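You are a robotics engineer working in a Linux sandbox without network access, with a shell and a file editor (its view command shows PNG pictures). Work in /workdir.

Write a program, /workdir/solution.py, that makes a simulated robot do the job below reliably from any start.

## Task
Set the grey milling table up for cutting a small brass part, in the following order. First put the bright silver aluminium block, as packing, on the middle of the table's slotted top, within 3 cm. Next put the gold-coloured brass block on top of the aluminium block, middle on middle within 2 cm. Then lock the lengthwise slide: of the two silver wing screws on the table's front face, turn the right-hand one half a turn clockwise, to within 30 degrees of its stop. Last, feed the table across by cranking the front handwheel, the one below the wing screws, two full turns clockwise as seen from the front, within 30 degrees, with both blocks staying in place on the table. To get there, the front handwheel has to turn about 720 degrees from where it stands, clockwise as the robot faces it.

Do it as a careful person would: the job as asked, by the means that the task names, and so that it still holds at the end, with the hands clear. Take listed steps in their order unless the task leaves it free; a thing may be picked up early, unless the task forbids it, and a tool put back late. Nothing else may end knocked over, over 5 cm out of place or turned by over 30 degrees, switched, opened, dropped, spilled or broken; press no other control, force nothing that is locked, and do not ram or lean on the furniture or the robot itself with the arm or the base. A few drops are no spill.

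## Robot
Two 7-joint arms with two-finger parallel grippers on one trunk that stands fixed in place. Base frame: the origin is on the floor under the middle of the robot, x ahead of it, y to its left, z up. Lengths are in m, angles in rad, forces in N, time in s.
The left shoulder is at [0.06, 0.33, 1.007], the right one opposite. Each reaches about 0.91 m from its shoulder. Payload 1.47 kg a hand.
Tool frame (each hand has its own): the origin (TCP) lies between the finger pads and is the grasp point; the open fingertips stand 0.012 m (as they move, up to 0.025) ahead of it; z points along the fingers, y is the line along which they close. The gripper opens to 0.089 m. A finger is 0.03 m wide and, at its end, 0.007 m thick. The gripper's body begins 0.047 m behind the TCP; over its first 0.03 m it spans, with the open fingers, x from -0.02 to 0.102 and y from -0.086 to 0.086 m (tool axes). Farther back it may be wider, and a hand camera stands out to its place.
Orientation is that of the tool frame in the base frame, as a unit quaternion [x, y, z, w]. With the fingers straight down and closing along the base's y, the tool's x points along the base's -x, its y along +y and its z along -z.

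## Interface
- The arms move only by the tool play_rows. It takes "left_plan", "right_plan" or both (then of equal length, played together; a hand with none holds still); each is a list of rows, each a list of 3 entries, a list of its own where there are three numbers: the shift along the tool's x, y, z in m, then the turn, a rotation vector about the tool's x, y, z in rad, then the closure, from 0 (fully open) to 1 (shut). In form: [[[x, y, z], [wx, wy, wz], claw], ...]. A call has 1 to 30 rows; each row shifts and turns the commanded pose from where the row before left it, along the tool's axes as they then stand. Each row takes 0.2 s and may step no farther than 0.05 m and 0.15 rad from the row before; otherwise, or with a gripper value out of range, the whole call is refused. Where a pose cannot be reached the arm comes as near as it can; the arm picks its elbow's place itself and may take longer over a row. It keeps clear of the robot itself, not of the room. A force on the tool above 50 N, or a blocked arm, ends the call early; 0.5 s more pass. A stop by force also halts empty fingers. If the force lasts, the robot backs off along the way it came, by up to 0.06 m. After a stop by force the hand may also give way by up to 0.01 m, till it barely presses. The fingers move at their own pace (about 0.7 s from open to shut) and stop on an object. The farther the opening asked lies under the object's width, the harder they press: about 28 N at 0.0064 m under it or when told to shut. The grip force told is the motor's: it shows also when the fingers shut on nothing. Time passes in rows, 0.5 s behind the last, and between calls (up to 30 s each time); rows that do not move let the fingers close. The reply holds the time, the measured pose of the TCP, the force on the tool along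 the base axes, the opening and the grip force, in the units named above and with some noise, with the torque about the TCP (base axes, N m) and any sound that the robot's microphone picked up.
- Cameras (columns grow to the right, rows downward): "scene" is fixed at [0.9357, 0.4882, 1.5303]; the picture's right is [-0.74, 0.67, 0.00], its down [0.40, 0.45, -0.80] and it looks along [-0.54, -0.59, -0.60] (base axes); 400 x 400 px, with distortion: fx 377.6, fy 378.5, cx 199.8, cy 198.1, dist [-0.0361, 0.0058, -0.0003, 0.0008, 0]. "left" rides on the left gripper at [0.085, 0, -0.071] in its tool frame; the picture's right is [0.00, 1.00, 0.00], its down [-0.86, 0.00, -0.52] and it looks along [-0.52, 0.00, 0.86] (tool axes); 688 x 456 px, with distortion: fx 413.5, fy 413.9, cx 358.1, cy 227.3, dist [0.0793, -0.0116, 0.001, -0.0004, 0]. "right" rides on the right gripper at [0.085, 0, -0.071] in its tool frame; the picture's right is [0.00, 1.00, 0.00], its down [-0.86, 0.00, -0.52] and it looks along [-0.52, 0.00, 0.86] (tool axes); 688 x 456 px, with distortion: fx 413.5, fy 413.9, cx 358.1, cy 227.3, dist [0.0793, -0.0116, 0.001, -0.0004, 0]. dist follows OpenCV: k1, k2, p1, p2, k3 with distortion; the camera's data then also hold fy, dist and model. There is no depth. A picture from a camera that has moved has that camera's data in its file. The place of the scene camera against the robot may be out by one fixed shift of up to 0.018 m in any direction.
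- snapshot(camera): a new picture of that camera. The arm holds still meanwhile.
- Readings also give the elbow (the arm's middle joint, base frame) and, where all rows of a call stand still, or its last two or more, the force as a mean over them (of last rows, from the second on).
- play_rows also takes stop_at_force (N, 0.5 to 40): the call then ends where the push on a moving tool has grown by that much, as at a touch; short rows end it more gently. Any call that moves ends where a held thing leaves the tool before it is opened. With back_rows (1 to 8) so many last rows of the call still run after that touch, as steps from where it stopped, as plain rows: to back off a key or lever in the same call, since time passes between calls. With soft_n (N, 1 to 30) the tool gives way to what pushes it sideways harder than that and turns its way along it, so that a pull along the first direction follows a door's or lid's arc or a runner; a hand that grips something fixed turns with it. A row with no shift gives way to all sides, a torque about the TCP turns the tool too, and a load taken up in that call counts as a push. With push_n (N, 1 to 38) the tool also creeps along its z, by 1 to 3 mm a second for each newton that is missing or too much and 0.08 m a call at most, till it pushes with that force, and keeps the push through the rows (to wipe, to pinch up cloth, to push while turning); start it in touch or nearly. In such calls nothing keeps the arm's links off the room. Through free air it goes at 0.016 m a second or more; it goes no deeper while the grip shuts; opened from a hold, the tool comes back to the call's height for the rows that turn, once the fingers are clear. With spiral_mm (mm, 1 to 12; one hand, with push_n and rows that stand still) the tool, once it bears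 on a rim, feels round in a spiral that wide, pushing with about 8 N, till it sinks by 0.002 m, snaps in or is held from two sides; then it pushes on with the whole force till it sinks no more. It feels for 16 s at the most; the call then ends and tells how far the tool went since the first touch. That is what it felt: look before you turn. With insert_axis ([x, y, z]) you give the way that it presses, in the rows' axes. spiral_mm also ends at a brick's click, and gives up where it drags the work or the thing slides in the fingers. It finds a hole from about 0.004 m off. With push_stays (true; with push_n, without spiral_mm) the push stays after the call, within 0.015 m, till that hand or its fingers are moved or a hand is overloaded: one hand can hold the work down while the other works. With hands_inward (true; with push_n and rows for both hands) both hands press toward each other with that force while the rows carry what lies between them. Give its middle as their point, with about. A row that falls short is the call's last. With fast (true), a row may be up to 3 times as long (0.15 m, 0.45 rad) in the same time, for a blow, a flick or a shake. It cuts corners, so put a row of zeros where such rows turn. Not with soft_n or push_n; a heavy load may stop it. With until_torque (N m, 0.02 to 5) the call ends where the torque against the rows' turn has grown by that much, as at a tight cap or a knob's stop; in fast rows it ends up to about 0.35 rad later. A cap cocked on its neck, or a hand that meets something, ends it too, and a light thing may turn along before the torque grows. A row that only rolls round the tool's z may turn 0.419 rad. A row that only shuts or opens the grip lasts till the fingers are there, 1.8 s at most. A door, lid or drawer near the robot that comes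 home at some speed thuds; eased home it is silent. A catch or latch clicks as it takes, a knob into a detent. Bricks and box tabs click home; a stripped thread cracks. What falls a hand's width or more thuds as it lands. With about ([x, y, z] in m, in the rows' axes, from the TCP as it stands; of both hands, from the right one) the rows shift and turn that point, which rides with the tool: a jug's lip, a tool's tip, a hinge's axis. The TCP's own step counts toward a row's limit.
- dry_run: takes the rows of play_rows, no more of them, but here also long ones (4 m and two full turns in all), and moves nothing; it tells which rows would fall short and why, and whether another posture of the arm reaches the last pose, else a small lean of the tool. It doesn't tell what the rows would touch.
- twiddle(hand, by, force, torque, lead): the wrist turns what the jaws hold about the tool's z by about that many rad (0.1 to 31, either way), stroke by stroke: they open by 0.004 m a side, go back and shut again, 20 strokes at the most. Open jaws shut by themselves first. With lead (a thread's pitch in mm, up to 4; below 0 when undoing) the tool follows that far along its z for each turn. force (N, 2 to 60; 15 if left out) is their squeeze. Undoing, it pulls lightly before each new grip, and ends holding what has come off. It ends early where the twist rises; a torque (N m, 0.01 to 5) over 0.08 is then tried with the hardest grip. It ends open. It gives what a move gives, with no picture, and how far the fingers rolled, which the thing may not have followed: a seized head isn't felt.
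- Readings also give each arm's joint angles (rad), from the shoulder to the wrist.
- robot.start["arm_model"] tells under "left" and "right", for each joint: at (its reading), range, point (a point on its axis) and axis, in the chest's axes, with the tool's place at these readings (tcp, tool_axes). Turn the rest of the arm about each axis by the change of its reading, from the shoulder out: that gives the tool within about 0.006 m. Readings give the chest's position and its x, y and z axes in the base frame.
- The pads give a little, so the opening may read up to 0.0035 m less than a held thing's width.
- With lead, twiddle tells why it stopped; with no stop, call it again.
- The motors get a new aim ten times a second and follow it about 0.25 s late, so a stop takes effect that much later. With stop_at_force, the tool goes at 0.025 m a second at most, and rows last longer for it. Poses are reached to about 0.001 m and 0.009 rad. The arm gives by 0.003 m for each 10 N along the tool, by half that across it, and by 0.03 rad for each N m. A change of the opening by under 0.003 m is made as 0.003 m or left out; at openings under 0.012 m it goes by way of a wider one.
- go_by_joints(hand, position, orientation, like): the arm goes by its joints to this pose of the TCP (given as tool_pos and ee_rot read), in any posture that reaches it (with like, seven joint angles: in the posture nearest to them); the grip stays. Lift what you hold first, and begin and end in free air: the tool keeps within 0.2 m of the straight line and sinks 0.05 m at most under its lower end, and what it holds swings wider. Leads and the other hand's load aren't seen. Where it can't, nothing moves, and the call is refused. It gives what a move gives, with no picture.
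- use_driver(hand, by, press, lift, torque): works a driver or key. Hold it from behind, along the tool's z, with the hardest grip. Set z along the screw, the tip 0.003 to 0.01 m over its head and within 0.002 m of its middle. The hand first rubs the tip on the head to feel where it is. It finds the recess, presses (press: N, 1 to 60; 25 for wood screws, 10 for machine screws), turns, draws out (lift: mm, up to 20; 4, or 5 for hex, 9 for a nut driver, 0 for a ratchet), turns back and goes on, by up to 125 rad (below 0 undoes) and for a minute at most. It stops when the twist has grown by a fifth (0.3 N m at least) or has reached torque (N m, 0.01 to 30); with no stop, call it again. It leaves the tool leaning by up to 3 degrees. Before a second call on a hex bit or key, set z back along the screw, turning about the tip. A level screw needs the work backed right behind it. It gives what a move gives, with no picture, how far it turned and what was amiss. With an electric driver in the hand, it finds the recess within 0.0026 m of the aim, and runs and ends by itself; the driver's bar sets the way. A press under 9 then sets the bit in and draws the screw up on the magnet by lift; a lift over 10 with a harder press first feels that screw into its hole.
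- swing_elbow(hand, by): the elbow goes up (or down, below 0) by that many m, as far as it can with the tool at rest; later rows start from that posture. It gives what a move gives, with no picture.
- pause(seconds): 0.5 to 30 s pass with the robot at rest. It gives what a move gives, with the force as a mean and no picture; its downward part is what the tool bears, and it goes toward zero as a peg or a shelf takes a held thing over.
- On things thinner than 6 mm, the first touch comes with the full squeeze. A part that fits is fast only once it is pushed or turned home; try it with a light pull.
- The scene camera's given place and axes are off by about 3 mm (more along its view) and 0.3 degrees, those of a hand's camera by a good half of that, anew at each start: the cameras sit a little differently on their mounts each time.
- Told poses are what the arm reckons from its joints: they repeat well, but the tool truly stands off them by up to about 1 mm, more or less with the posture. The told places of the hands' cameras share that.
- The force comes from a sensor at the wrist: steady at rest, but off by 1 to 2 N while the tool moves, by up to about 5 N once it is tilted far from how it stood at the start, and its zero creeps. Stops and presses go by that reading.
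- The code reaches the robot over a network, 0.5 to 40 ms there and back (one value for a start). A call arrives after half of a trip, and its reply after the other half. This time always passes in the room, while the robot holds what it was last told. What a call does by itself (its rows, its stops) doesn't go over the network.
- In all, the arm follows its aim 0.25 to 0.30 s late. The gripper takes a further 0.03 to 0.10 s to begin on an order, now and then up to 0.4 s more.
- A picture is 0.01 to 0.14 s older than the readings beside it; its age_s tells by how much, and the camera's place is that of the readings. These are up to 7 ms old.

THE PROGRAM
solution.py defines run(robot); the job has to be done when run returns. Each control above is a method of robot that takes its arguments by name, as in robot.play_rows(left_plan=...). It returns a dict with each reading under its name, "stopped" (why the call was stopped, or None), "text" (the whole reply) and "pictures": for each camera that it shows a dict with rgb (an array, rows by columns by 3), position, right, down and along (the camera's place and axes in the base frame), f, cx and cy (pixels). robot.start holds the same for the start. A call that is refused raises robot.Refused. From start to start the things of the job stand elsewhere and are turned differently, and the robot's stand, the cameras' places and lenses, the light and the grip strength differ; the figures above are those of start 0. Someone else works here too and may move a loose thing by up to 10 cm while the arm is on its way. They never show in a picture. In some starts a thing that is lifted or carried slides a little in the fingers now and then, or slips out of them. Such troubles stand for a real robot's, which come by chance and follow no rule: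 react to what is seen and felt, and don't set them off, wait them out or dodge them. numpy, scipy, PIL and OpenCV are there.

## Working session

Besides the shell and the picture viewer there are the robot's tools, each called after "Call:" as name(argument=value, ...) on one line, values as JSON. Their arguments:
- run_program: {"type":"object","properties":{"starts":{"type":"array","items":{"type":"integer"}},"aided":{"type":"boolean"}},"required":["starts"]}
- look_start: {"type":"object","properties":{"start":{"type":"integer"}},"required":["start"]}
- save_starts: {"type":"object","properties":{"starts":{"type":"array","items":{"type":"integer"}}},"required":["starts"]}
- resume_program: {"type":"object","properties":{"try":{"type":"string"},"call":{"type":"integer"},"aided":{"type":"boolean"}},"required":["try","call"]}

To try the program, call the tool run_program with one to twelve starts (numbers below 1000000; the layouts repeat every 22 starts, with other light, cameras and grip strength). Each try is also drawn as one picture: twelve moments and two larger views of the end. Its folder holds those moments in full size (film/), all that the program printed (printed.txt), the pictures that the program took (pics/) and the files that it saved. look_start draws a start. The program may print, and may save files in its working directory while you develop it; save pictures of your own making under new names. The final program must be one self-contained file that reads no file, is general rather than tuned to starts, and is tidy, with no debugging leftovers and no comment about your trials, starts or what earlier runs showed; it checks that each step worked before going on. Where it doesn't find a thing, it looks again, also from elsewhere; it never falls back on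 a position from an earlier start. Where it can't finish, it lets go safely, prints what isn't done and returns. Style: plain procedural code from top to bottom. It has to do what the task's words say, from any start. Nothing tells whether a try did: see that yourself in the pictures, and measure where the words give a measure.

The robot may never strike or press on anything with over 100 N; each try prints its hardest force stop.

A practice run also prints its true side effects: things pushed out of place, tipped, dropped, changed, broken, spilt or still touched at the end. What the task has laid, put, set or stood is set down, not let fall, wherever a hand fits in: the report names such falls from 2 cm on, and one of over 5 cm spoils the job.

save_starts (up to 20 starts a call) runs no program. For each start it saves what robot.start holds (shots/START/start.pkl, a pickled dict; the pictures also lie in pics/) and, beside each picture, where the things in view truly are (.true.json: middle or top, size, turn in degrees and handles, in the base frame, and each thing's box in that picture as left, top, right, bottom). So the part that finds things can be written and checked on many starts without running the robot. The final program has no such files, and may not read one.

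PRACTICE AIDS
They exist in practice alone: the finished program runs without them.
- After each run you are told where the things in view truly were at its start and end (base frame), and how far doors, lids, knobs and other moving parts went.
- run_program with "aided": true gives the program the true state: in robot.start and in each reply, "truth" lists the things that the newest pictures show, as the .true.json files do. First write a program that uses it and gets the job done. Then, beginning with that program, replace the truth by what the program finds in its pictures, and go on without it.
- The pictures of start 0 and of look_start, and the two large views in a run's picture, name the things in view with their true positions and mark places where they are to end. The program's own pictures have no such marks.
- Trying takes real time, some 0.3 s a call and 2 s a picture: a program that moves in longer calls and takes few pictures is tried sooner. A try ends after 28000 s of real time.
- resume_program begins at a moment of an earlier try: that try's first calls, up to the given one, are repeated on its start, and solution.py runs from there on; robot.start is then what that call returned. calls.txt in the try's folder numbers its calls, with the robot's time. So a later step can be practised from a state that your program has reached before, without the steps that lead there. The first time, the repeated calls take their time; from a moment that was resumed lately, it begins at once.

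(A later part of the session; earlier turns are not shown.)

View /workdir/view/m1.png

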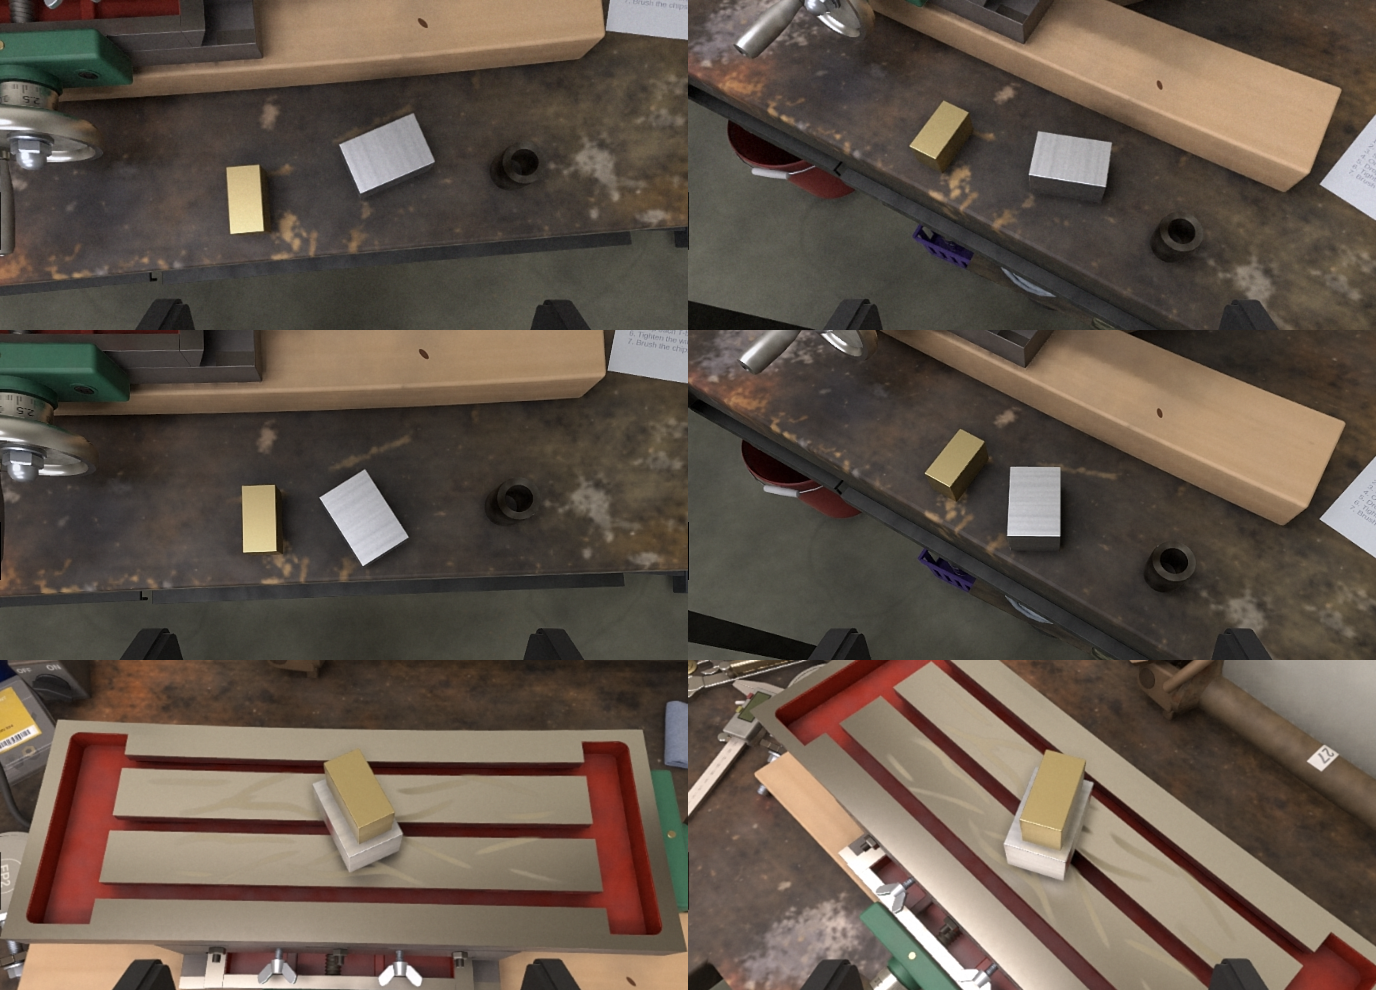

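```bash
cd /workdir && cat dev/part1.py
```

```text
"""Set the milling table up: stack the two blocks, lock the slide, crank the cross feed.

Lengths are in metres and angles in degrees. The machine's frame has its origin on the
middle of the slotted top, x from the front to the back, y to the left and z up.
"""
import itertools

import cv2
import numpy as np
from scipy.ndimage import gaussian_filter1d
from scipy.optimize import least_squares
from scipy.spatial.transform import Rotation

X, Y, Z = np.eye(3)

# The machine's build, in its own frame, with both slides centred.
FRONT = -0.085
SLOTS = (-0.051, 0.0, 0.051)
SLOT_HALF = 0.0058
LAND_END = 0.175
POCKET_ENDS = (-0.2087, 0.2162)
BOARD_TOP = -0.097
BENCH_TOP = -0.132
PLATE = np.array([-0.1235, 0.0142, -0.0652])        # green bearing plate of the front wheel
PLATE_HALF = np.array([0.009, 0.0535, 0.0195])
PLATE_ROUNDING = 0.0024
SCREW = np.array([-0.0855, -0.0374, -0.0305])       # right wing screw, where it enters the saddle
WING = np.array([[-0.0105, 0.0076], [-0.0175, 0.0151], [-0.0200, 0.0164], [-0.0240, 0.0153],
                 [-0.0253, 0.0133], [-0.0240, 0.0099], [-0.0185, 0.0045]])   # along, from the axis
CRANK = np.array([-0.2195, 0.0142, -0.0656])        # the wheel's axis, level with the crank's grip
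CRANK_RADIUS = 0.0332
GRIP_RADIUS = 0.008
FEED = 0.006                                        # how far two turns move the table

SOLIDS = [([-0.086, -0.225, -0.077], [0.086, 0.230, 0.0]),           # table and saddle
          ([-0.115, -0.115, -0.097], [0.086, 0.130, -0.058]),        # foot
          ([-0.133, -0.040, -0.086], [-0.085, 0.070, -0.014]),       # plate and wing screws
          ([-0.195, -0.028, -0.108], [-0.133, 0.056, -0.024]),       # front wheel
          ([-0.245, -0.028, -0.108], [-0.195, 0.056, -0.024]),       # sweep of its crank
          ([-0.045, -0.400, -0.070], [0.045, -0.225, 0.020]),        # end wheel
          ([-0.121, -0.375, -0.132], [0.060, 0.290, -0.097])]        # boards

BLOCKS = {"aluminium": (0.060, 0.040, 0.030), "brass": (0.050, 0.025, 0.025)}
LIKELY, CERTAIN = 0.54, 0.62                        # how clearly a block's edges have to show
AREAS = {"table": (0.0, 0.0, 0.0), "bench": (-0.19, -0.19, BENCH_TOP),       # where to look for them
         "bench by the wheel": (-0.19, -0.02, BENCH_TOP), "right of the bench": (-0.19, -0.36, BENCH_TOP),
         "right of the table": (0.0, -0.14, 0.0), "left of the table": (0.0, 0.12, 0.0),
         "left of the bench": (-0.19, 0.15, BENCH_TOP)}

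# The hand, in the tool's frame.
FULL_OPENING = 0.0889
CAMERA = np.array([0.085, 0.0, -0.071])
SIGHT = np.array([-0.39, 0.0, 0.92])                # a line of sight that passes above the fingers
HAND_BOXES = [([-0.030, -0.051, -0.160], [0.030, 0.051, -0.047]),    # body
              ([-0.057, -0.017, -0.122], [-0.030, 0.017, -0.083]),   # motor
              ([0.030, -0.020, -0.100], [0.110, 0.020, -0.064])]     # camera
SHOULDERS = {"left": np.array([0.06, 0.33, 1.007]), "right": np.array([0.06, -0.33, 1.007])}
PARKING = {"left": np.array([0.38, 0.42, 1.23]), "right": np.array([0.38, -0.45, 1.23])}
POSTURES = {"left": [0.5, -0.1, -0.1, 1.8, -0.2, 0.9, 0.7],          # elbow out, wrist bent down
            "right": [-1.0, 0.9, 1.5, 2.2, -1.6, 0.8, 1.0]}


# ---------------------------------------------------------------- geometry

def turned(axis, degrees):
    return Rotation.from_rotvec(np.multiply.outer(np.radians(degrees), axis)).as_matrix()


def unit(vectors):
    return vectors / np.maximum(np.linalg.norm(vectors, axis=-1, keepdims=True), 1e-12)


def wrapped(angle, period=360):
    return (angle + period / 2) % period - period / 2


def spoke(angle):
    """A direction in the machine's front plane: 0 is left, and the angle grows clockwise."""
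    return np.multiply.outer(np.cos(np.radians(angle)), Y) + np.multiply.outer(np.sin(np.radians(angle)), Z)


def on_table(machine, points):
    """Base-frame place of points that ride with the table. A machine is x, y, z, yaw and the
    offset of its foot from the table along x and y."""
    return machine[:3] + np.asarray(points) @ turned(Z, machine[3]).T


def on_foot(machine, points):
    return on_table(machine, points + machine[4] * X + machine[5] * Y)


def on_saddle(machine, points):
    return on_table(machine, points + machine[5] * Y)


def tip_length(width):
    """How far the fingertips stand ahead of the TCP at this opening."""
    return np.sqrt(0.055 ** 2 - (width / 2 - 0.0105) ** 2) - 0.030


def finger_boxes(width):
    """Pad, backing and link of the finger on the tool's +y side, as opposite corners."""
    half, tip = width / 2, tip_length(width)
    knuckle = np.interp(width, [0, 0.04, FULL_OPENING], [0.051, 0.070, 0.086])
    return [([-0.016, half, tip - 0.042], [0.016, half + 0.007, tip]),
            ([-0.009, half, tip - 0.050], [0.009, half + 0.013, tip - 0.011]),
            ([-0.014, half, tip - 0.080], [0.014, knuckle, tip - 0.052])]


def box_points(low, high, count=2):
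    return np.array(list(itertools.product(*np.linspace(low, high, count).T)))


# ---------------------------------------------------------------- pictures

def make_view(hand, picture, readings):
    """A hand camera's picture with its calibration, its gradients and what the fingers leave free."""
    view = {key: np.array(picture[key], float) for key in ("position", "f", "fy", "cx", "cy", "dist")}
    view["axes"] = np.array([picture[key] for key in ("right", "down", "along")], float)
    view["hand"] = hand
    view["rgb"] = rgb = np.asarray(picture["rgb"], np.float32)
    smooth = cv2.GaussianBlur(rgb, (0, 0), 1.0)
    view["gradient"] = [cv2.Sobel(smooth, cv2.CV_32F, 1 - k, k, scale=0.125) for k in (0, 1)]
    red, green = rgb[..., 0], np.ascontiguousarray(rgb[..., 1])
    view["light"] = green
    view["green"] = 400 * (green - red) / (green + red + 40)
    free = np.zeros(rgb.shape[:2], np.uint8)
    free[3:-3, 5:-3] = 1
    position, rotation = pose_in(readings, hand)
    for side, box in itertools.product((1, -1), finger_boxes(readings[hand + "_gripper_width"])):
        outline = project(view, position + (box_points(*box) * [1, side, 1]) @ rotation.T)
        cv2.fillConvexPoly(free, cv2.convexHull(np.round(outline).astype(np.int32)), 0)
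    view["free"] = cv2.erode(free, np.ones((9, 9), np.uint8)).astype(np.float32)
    return view


def pose_in(readings, hand):
    return np.array(readings[hand + "_tool_pos"]), Rotation.from_quat(readings[hand + "_ee_rot"]).as_matrix()


def remounted(view, error):
    """The view with its camera shifted and turned on its mount."""
    return dict(view, position=view["position"] + error[:3] @ view["axes"],
                axes=Rotation.from_rotvec(error[3:]).as_matrix() @ view["axes"])


def project(view, points):
    local = (points - view["position"]) @ view["axes"].T
    depth = np.maximum(local[..., 2], 0.005)
    x, y = local[..., 0] / depth, local[..., 1] / depth
    k1, k2, p1, p2, k3 = view["dist"]
    r2 = np.minimum(x * x + y * y, 2.0)
    radial = 1 + r2 * (k1 + r2 * (k2 + r2 * k3))
    u = x * radial + 2 * p1 * x * y + p2 * (r2 + 2 * x * x)
    v = y * radial + p1 * (r2 + 2 * y * y) + 2 * p2 * x * y
    return np.stack([view["f"] * u + view["cx"], view["fy"] * v + view["cy"]], -1)


def sample(image, pixels):
    count = pixels.size // 2
    grid = np.zeros((count // 1024 + 1, 1024, 2), np.float32)
    grid.reshape(-1, 2)[:count] = np.clip(pixels, -1e4, 1e4).reshape(-1, 2)
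    values = cv2.remap(image, grid, None, cv2.INTER_LINEAR).reshape((-1,) + image.shape[2:])
    return values[:count].reshape(pixels.shape[:-1] + image.shape[2:])


def edge_support(view, starts, ends):
    """For straight edges in space: how clearly the picture shows each (0 to 1), and its visible
    length in pixels."""
    along = np.linspace(0.08, 0.92, 12)[:, None]
    pixels = project(view, starts[..., None, :] * (1 - along) + ends[..., None, :] * along)
    chord = pixels[..., -1, :] - pixels[..., 0, :]
    normal = unit(chord)[..., ::-1] * [1, -1]
    free = sample(view["free"], pixels)
    across = sum(sample(view["gradient"][k], pixels) * normal[..., k, None, None] for k in (0, 1))
    across = (across * free[..., None]).reshape(across.shape[:-2] + (3, 4, 3)).sum(-2)
    contrast = np.linalg.norm(across, axis=-1) / 4
    count = np.maximum(free.sum(-1), 1)
    return (contrast / (contrast + 5)).sum(-1) * 4 / count, np.linalg.norm(chord, axis=-1) * free.mean(-1)


def mean_support(parts):
    """The length-weighted mean over (support, length) pairs; edges lie along the last axis."""
    support, length = (np.concatenate(column, -1) for column in zip(*parts))
    return (support * length).sum(-1) / (length.sum(-1) + 10)


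# ---------------------------------------------------------------- finding the machine

def guess_machine(views):
    """Slide the pattern of red slots and green plate over the pictures; the best place."""
    cell = 0.004
    grid = np.stack(np.meshgrid(np.arange(0.30, 1.05, cell), np.arange(-0.60, 0.60, cell), [0.0],
                                indexing="ij"), -1)[:, :, 0]
    stencil = np.stack(np.meshgrid(np.arange(-55, 56) * cell, np.arange(-65, 66) * cell, [0.0], indexing="ij"), -1)[:, :, 0]
    patterns = {}
    for yaw in range(-30, 31, 3):
        local = stencil @ turned(Z, yaw)
        x, y = np.abs(local[..., 0]), np.abs(local[..., 1])
        in_slot = np.min([np.abs(local[..., 0] - slot) for slot in SLOTS], 0) < SLOT_HALF
        red = (x < 0.075) & (y < 0.21) & (in_slot | (y > LAND_END))
        plate = np.max(np.abs(local - PLATE)[..., :2] - PLATE_HALF[:2], -1)
        patterns[yaw] = [(inner / inner.sum() - (outer & ~inner) / (outer & ~inner).sum()).astype(np.float32)
                         for inner, outer in ((red, (x < 0.085) & (y < 0.225)), (plate < 0, plate < 0.025))]
    best = (-np.inf, None)
    for height in np.arange(0.94, 1.09, 0.008):
        maps = []
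        for drop, sign, threshold in ((0.0, -1, 80), (PLATE[2] + 0.01, 1, 25)):
            pixels = [project(view, grid + (height + drop) * Z) for view in views]
            free = [sample(view["free"], uv) for view, uv in zip(views, pixels)]
            hits = [(sign * sample(view["green"], uv) > threshold) * ok for view, uv, ok in zip(views, pixels, free)]
            maps.append((sum(hits) / np.maximum(sum(free), 1)).astype(np.float32))
        for yaw, pattern in patterns.items():
            red, green = (cv2.filter2D(image, -1, kernel, borderType=cv2.BORDER_CONSTANT)
                          for image, kernel in zip(maps, pattern))
            score = red + 0.5 * green
            place = np.unravel_index(np.argmax(score), score.shape)
            if score[place] > best[0]:
                best = (score[place], np.array([*grid[place][:2], height, yaw, 0.0, 0.0]))
    return best[1]


def table_edges():
    """Points on the edges of the table's light top: place, direction and the way to the light side."""
    lines = [([FRONT, -0.2, 0], [FRONT, 0.2, 0], X)]
    for slot, side in itertools.product(SLOTS, (1, -1)):
        lines.append(([slot + side * SLOT_HALF, -0.17, 0], [slot + side * SLOT_HALF, 0.17, 0], side * X))
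    for slot, side in itertools.product(SLOTS[:2], (1, -1)):
        lines.append(([slot + 0.01, side * LAND_END, 0], [slot + 0.041, side * LAND_END, 0], -side * Y))
    for end in POCKET_ENDS:
        lines.append(([-0.065, end, 0], [0.065, end, 0], np.sign(end) * Y))
    return np.array([(point, unit(np.subtract(b, a)), inward) for a, b, inward in lines
                     for point in np.linspace(a, b, 8 + int(80 * np.linalg.norm(np.subtract(b, a))))])


def plate_edges(eye):
    """Like table_edges, for the outline of the green plate as seen from eye (machine's frame)."""
    points = []
    for along, one, other in ((X, Y, Z), (Y, Z, X), (Z, X, Y)):
        for a, b in itertools.product((one, -one), (other, -other)):
            middle = PLATE + (a + b) * (PLATE_HALF - PLATE_ROUNDING)
            if ((eye - middle) @ a > 0) != ((eye - middle) @ b > 0):
                outward = unit(np.cross(along, eye - middle))
                outward *= np.sign(outward @ (a + b))
                half = 0.9 * (PLATE_HALF @ along - PLATE_ROUNDING)
                points += [(middle + PLATE_ROUNDING * outward + along * t, along, -outward)
                           for t in np.linspace(-half, half, 6 + int(half / 0.002))]
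    return np.array(points)


def match_edges(view, channel, edges, place, reach):
    """Look for each edge point within reach pixels across its edge: points found, pixels, normals."""
    points, along, inward = edges[:, 0], edges[:, 1], edges[:, 2]
    pixels = project(view, place(points))
    tangent = unit(project(view, place(points + 0.001 * along)) - pixels)
    normal = tangent[:, ::-1] * [1, -1]
    normal *= np.sign(np.sum(normal * (project(view, place(points + 0.001 * inward)) - pixels), 1))[:, None]
    steps = np.arange(-reach - 3, reach + 3.1, 0.5)
    lines = pixels[:, None] + steps[:, None] * normal[:, None]
    profile = sum(sample(view[channel], lines + t * tangent[:, None]) for t in (-1.5, 0, 1.5)) / 3
    slope = 2 * gaussian_filter1d(profile, 1.6, axis=1, order=1)
    peak = 6 + np.argmax(slope[:, 6:-6], axis=1)
    before, top, after = (slope[np.arange(len(peak)), peak + k] for k in (-1, 0, 1))
    offset = steps[peak] + 0.25 * (before - after) / np.minimum(before - 2 * top + after, -1e-6)
    free = sample(view["free"], lines).min(1) > 0.99
    good = free & (top > 5) & (top > before) & (top >= after)
    return points[good], (pixels + offset[:, None] * normal)[good], normal[good], free.sum()


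def fit_machine(views, machine, mount, slack):
    """Fit the machine's edges to one camera's views, together with that camera's error on its mount,
    which may change by about slack. Returns both, and the share of the edges that were found in place."""
    def misses(values, matches):
        return np.concatenate([np.sum((project(remounted(view, values[6:]), place(values, points)) - pixels)
                                      * normals, 1) for view, place, points, pixels, normals, _ in matches])

    spread = np.array([0.05, 0.05, 0.02, 10, 0.01, 0.01] + [slack] * 3 + [2 * slack] * 3)
    values = prior = np.concatenate([machine, mount])
    for reach in (12, 7, 4, 2):
        matches = []
        for view in views:
            eye = (view["position"] - on_foot(values, np.zeros(3))) @ turned(Z, values[3])
            parts = [("green", plate_edges(eye), on_foot)] + [("light", table_edges(), on_table)] * int(eye[2] > 0.06)
            for channel, edges, place in parts:
                matches.append((view, place) + match_edges(remounted(view, values[6:]), channel, edges,
                                                           lambda points: place(values, points), reach))
        values = least_squares(lambda v: np.concatenate([misses(v, matches), (v - prior) / spread]), values,
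                               loss="soft_l1", f_scale=0.7, x_scale=spread, max_nfev=15).x
    share = np.sum(np.abs(misses(values, matches)) < 1.2) / max(sum(match[-1] for match in matches), 200)
    return values[:6], values[6:], share


def best_angle(angles, scores):
    best = np.argmax(scores)
    return angles[best], scores[best]


def wing_angle(views, machine):
    """The angle of the right screw's wings (as in spoke, up to half turns) and how well it shows."""
    angles = np.arange(0, 180, 1.5)
    parts = []
    for view, half_turn in itertools.product(views, (0, 180)):
        outline = on_saddle(machine, SCREW + WING[:, :1] * X + WING[:, 1:] * spoke(angles + half_turn)[:, None])
        trials = [edge_support(view, *(ends + shift * spoke(angles + 90)[:, None] for ends in (outline[:, :-1], outline[:, 1:])))
                  for shift in (-0.001, 0.001)]
        parts.append((np.maximum(trials[0][0], trials[1][0]), trials[0][1]))
    return best_angle(angles, mean_support(parts))


def crank_angle(views, machine):
    """The angle of the crank's grip, a bright round bar, about the wheel's axis and how well it shows."""
    angles = np.arange(0, 360, 1.0)
    middles = on_foot(machine, CRANK + CRANK_RADIUS * spoke(angles))
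    along = turned(Z, machine[3]) @ X
    across = np.linspace(-1.6, 1.6, 25)
    bar = np.sqrt(np.maximum(1 - across ** 2, 0))
    bar = unit(bar - bar.mean())
    scores = []
    for view in views:
        aside = unit(np.cross(along, view["position"] - middles))
        pixels = project(view, middles[:, None, None] + np.linspace(-0.017, 0.023, 11)[:, None, None] * along
                         + GRIP_RADIUS * across[:, None] * aside[:, None, None])
        rows = np.log(sample(view["light"], pixels) + 10)
        rows -= rows.mean(-1, keepdims=True)
        likeness = rows @ bar / (np.linalg.norm(rows, axis=-1) + 0.3)
        scores.append((likeness * sample(view["free"], pixels).min(-1)).mean(-1))
    return best_angle(angles, np.mean(scores, 0))


# ---------------------------------------------------------------- finding the blocks

CORNERS = box_points([-0.5] * 3, [0.5] * 3)
EDGES = np.array([(a, b) for a, b in itertools.combinations(CORNERS, 2) if np.sum(a != b) == 1])


def block_support(views, centres, yaws, size):
    """How well the pictures show the edges of an upright box, for many places and yaws at once."""
    rotations = turned(Z, yaws)
    ends = centres[:, None, None] + np.einsum("nij,ekj->neki", rotations, EDGES * size)
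    parts = []
    for view in views:
        eyes = np.einsum("nji,nj->ni", rotations, view["position"] - centres)
        faces = EDGES.sum(1)
        in_sight = np.any(faces * eyes[:, None] > size / 2 + 0.004, axis=-1)
        support, length = edge_support(view, ends[:, :, 0], ends[:, :, 1])
        parts.append((support, length * in_sight))
    return mean_support(parts)


def refine_block(views, block, stride=0.003):
    """Shift and turn a block until its edges fit the pictures best."""
    centre, yaw = block["centre"], block["yaw"]
    moves = box_points([-1] * 3, [1] * 3, 3)
    for step in stride * np.array([1, 1, 0.5, 0.5, 0.25, 0.12]):
        centres, yaws = centre + step * moves * [1, 1, 0], yaw + 1200 * step * moves[:, 2]
        scores = block_support(views, centres, yaws, block["size"])
        centre, yaw = centres[np.argmax(scores)], yaws[np.argmax(scores)]
    return dict(block, centre=centre, yaw=yaw, score=scores.max())


def has_colour(name, rgb):
    """Whether pixels can belong to the block. A highlight is so bright that it loses its colour."""
    red, green, blue = np.moveaxis((rgb + 5) / (rgb + 5).sum(-1, keepdims=True), -1, 0)
    if name == "brass":
        fits = (green - blue > 0.085) & (-0.02 < red - green) & (red - green < 0.75 * (green - blue))
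    else:
        fits = (np.abs(green - blue) < 0.045) & (np.abs(red - green) < 0.045) & (rgb[..., 1] > 60)
    return fits | (rgb[..., 1] > 232)


def colour_share(views, block):
    """How much of the block's top shows in its colour, in the view that shows the least."""
    points = block_points(block, box_points([-0.44, -0.44, 0.5], [0.44, 0.44, 0.5], 7))[None]
    return min(np.mean(has_colour(block["name"], sample(view["rgb"], project(view, points)))
                       * sample(view["free"], project(view, points))) for view in views)


def block_points(block, fractions):
    return block["centre"] + (fractions * block["size"]) @ turned(Z, block["yaw"]).T


def without(views, block):
    """The views with what this block hides left out."""
    masked = [dict(view, free=view["free"].copy()) for view in views]
    for view in masked:
        outline = project(view, block_points(block, 1.1 * CORNERS))
        cv2.fillConvexPoly(view["free"], cv2.convexHull(np.round(outline).astype(np.int32)), 0)
    return masked


def level_under(machine, points):
    """The height, in the machine's frame, of what would bear a block at these points."""
    local = ((points - machine[:3]) @ turned(Z, machine[3]))[..., :2]
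    on = [np.all((local > low[:2]) & (local < high[:2]), -1) for low, high in (SOLIDS[0], SOLIDS[-1])]
    return np.select(on, [0.0, BOARD_TOP], BENCH_TOP)


def rectangle_candidates(views, name, middle, reach, size, allowed):
    """Places and yaws within reach of middle where a block's top of this size shows at that height."""
    cell = 0.0015
    span = np.arange(-reach - 0.04, reach + 0.04, cell)
    plane = np.stack(np.meshgrid(span, span, [0.0], indexing="ij"), -1)[:, :, 0]
    pixels = [project(view, middle + plane) for view in views]
    images = [sample(view["rgb"], uv) for view, uv in zip(views, pixels)]
    masks = [sample(view["free"], uv) for view, uv in zip(views, pixels)]
    coloured = np.min([cv2.blur(mask * has_colour(name, image), (11, 11)) for image, mask in zip(images, masks)], 0)
    within = ((np.linalg.norm(plane, axis=-1) < reach) & allowed(middle + plane) & (coloured > 0.6)).astype(np.float32)
    if not within.any():
        return []
    found = []
    for yaw in range(0, 90, 5):
        offsets = plane @ turned(Z, yaw).T
        cells = (offsets[..., 1::-1] - span[0]) / cell
        slopes = [[cv2.Sobel(image, cv2.CV_32F, k, 1 - k, scale=0.125) * mask[..., None] for k in (0, 1)]
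                  for image, mask in ((sample(image, cells), sample(mask, cells)) for image, mask in zip(images, masks))]
        for quarter, sides in ((0, size[:2]), (90, size[1::-1])):
            score = sample(within, cells)
            for axis in (0, 1):
                window = np.roll([1, int(0.85 * sides[1 - axis] / cell)], 1 - axis).tolist()
                contrast = [np.sqrt(cv2.blur(slope[axis], window) ** 2 @ np.ones(3, np.float32)) for slope in slopes]
                line = np.mean([cv2.dilate(c / (c + 5), np.ones((2, 2))) for c in contrast], 0) + 0.05
                shift = int(round(sides[axis] / 2 / cell))
                score = score * np.roll(line, shift, axis) * np.roll(line, -shift, axis)
            peaks = np.argwhere((score == cv2.dilate(score, np.ones((9, 9)))) & (score > 0.004))
            found += [(score[i, j], middle + offsets[i, j], yaw + quarter) for i, j in peaks]
    chosen = []
    for _, point, yaw in sorted(found, key=lambda candidate: -candidate[0])[:400]:
        if all(np.linalg.norm(point - p) > 0.008 or abs(wrapped(yaw - y, 180)) > 15 for p, y in chosen):
            chosen.append((point, yaw))
    return chosen[:12]


def follow_block(views, block):
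    """A block that was seen before, from a new view; None if it is no longer at about that place."""
    shifts = box_points([-0.02, -0.02, -20], [0.02, 0.02, 20], 17)
    centres, yaws = block["centre"] + shifts * [1, 1, 0], block["yaw"] + shifts[:, 2]
    best = np.argmax(block_support(views, centres, yaws, block["size"]))
    trials = [refine_block(views, start, 0.002) for start in (block, dict(block, centre=centres[best], yaw=yaws[best]))]
    seen = max(trials, key=lambda trial: trial["score"])
    return seen if convincing(views, seen) and seen["score"] > 0.85 * block["score"] else None


def ways_to_lie(name):
    """A block's sizes when it lies flat, on its side and on end."""
    return [np.array(BLOCKS[name])[order] for order in ([0, 1, 2], [0, 2, 1], [1, 2, 0])]


def convincing(views, block):
    return block["score"] > LIKELY and colour_share(views, block) > 0.72


def find_block(views, machine, name, middle, reach, rests):
    """The block that fits best within reach of middle, or None. rests lists what may bear it, as
    pairs of a surface's level and the height of the packing on that surface."""
    best = None
    for size, (level, packing) in itertools.product(ways_to_lie(name), rests):
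        top = np.append(middle[:2], machine[2] + level + packing + size[2])
        for point, yaw in rectangle_candidates(views, name, top, reach, size,
                                               lambda points: level_under(machine, points) == level):
            block = refine_block(views, {"name": name, "centre": point - size[2] / 2 * Z, "yaw": yaw, "size": size})
            if (not best or block["score"] > best["score"]) and convincing(views, block):
                best = block
        if best and best["score"] > CERTAIN:
            break
    return best


def find_packing(views, brass, height):
    """The aluminium block of this height under the brass one, or None."""
    views = without(views, brass)
    size = min(ways_to_lie("aluminium"), key=lambda sizes: abs(sizes[2] - height))
    shifts = np.arange(-0.024, 0.025, 0.002)
    middle = brass["centre"] - (brass["size"][2] + size[2]) / 2 * Z
    centres = middle + np.array(list(itertools.product(shifts, shifts, [0.0])))
    blocks = []
    for yaw in np.arange(0.0, 180.0, 6.0):
        scores = block_support(views, centres, np.full(len(centres), yaw), size)
        blocks.append(refine_block(views, {"name": "aluminium", "centre": centres[np.argmax(scores)], "yaw": yaw, "size": size}, 0.0015))
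    best = max(blocks, key=lambda block: block["score"])
    return best if best["score"] > LIKELY else None
```

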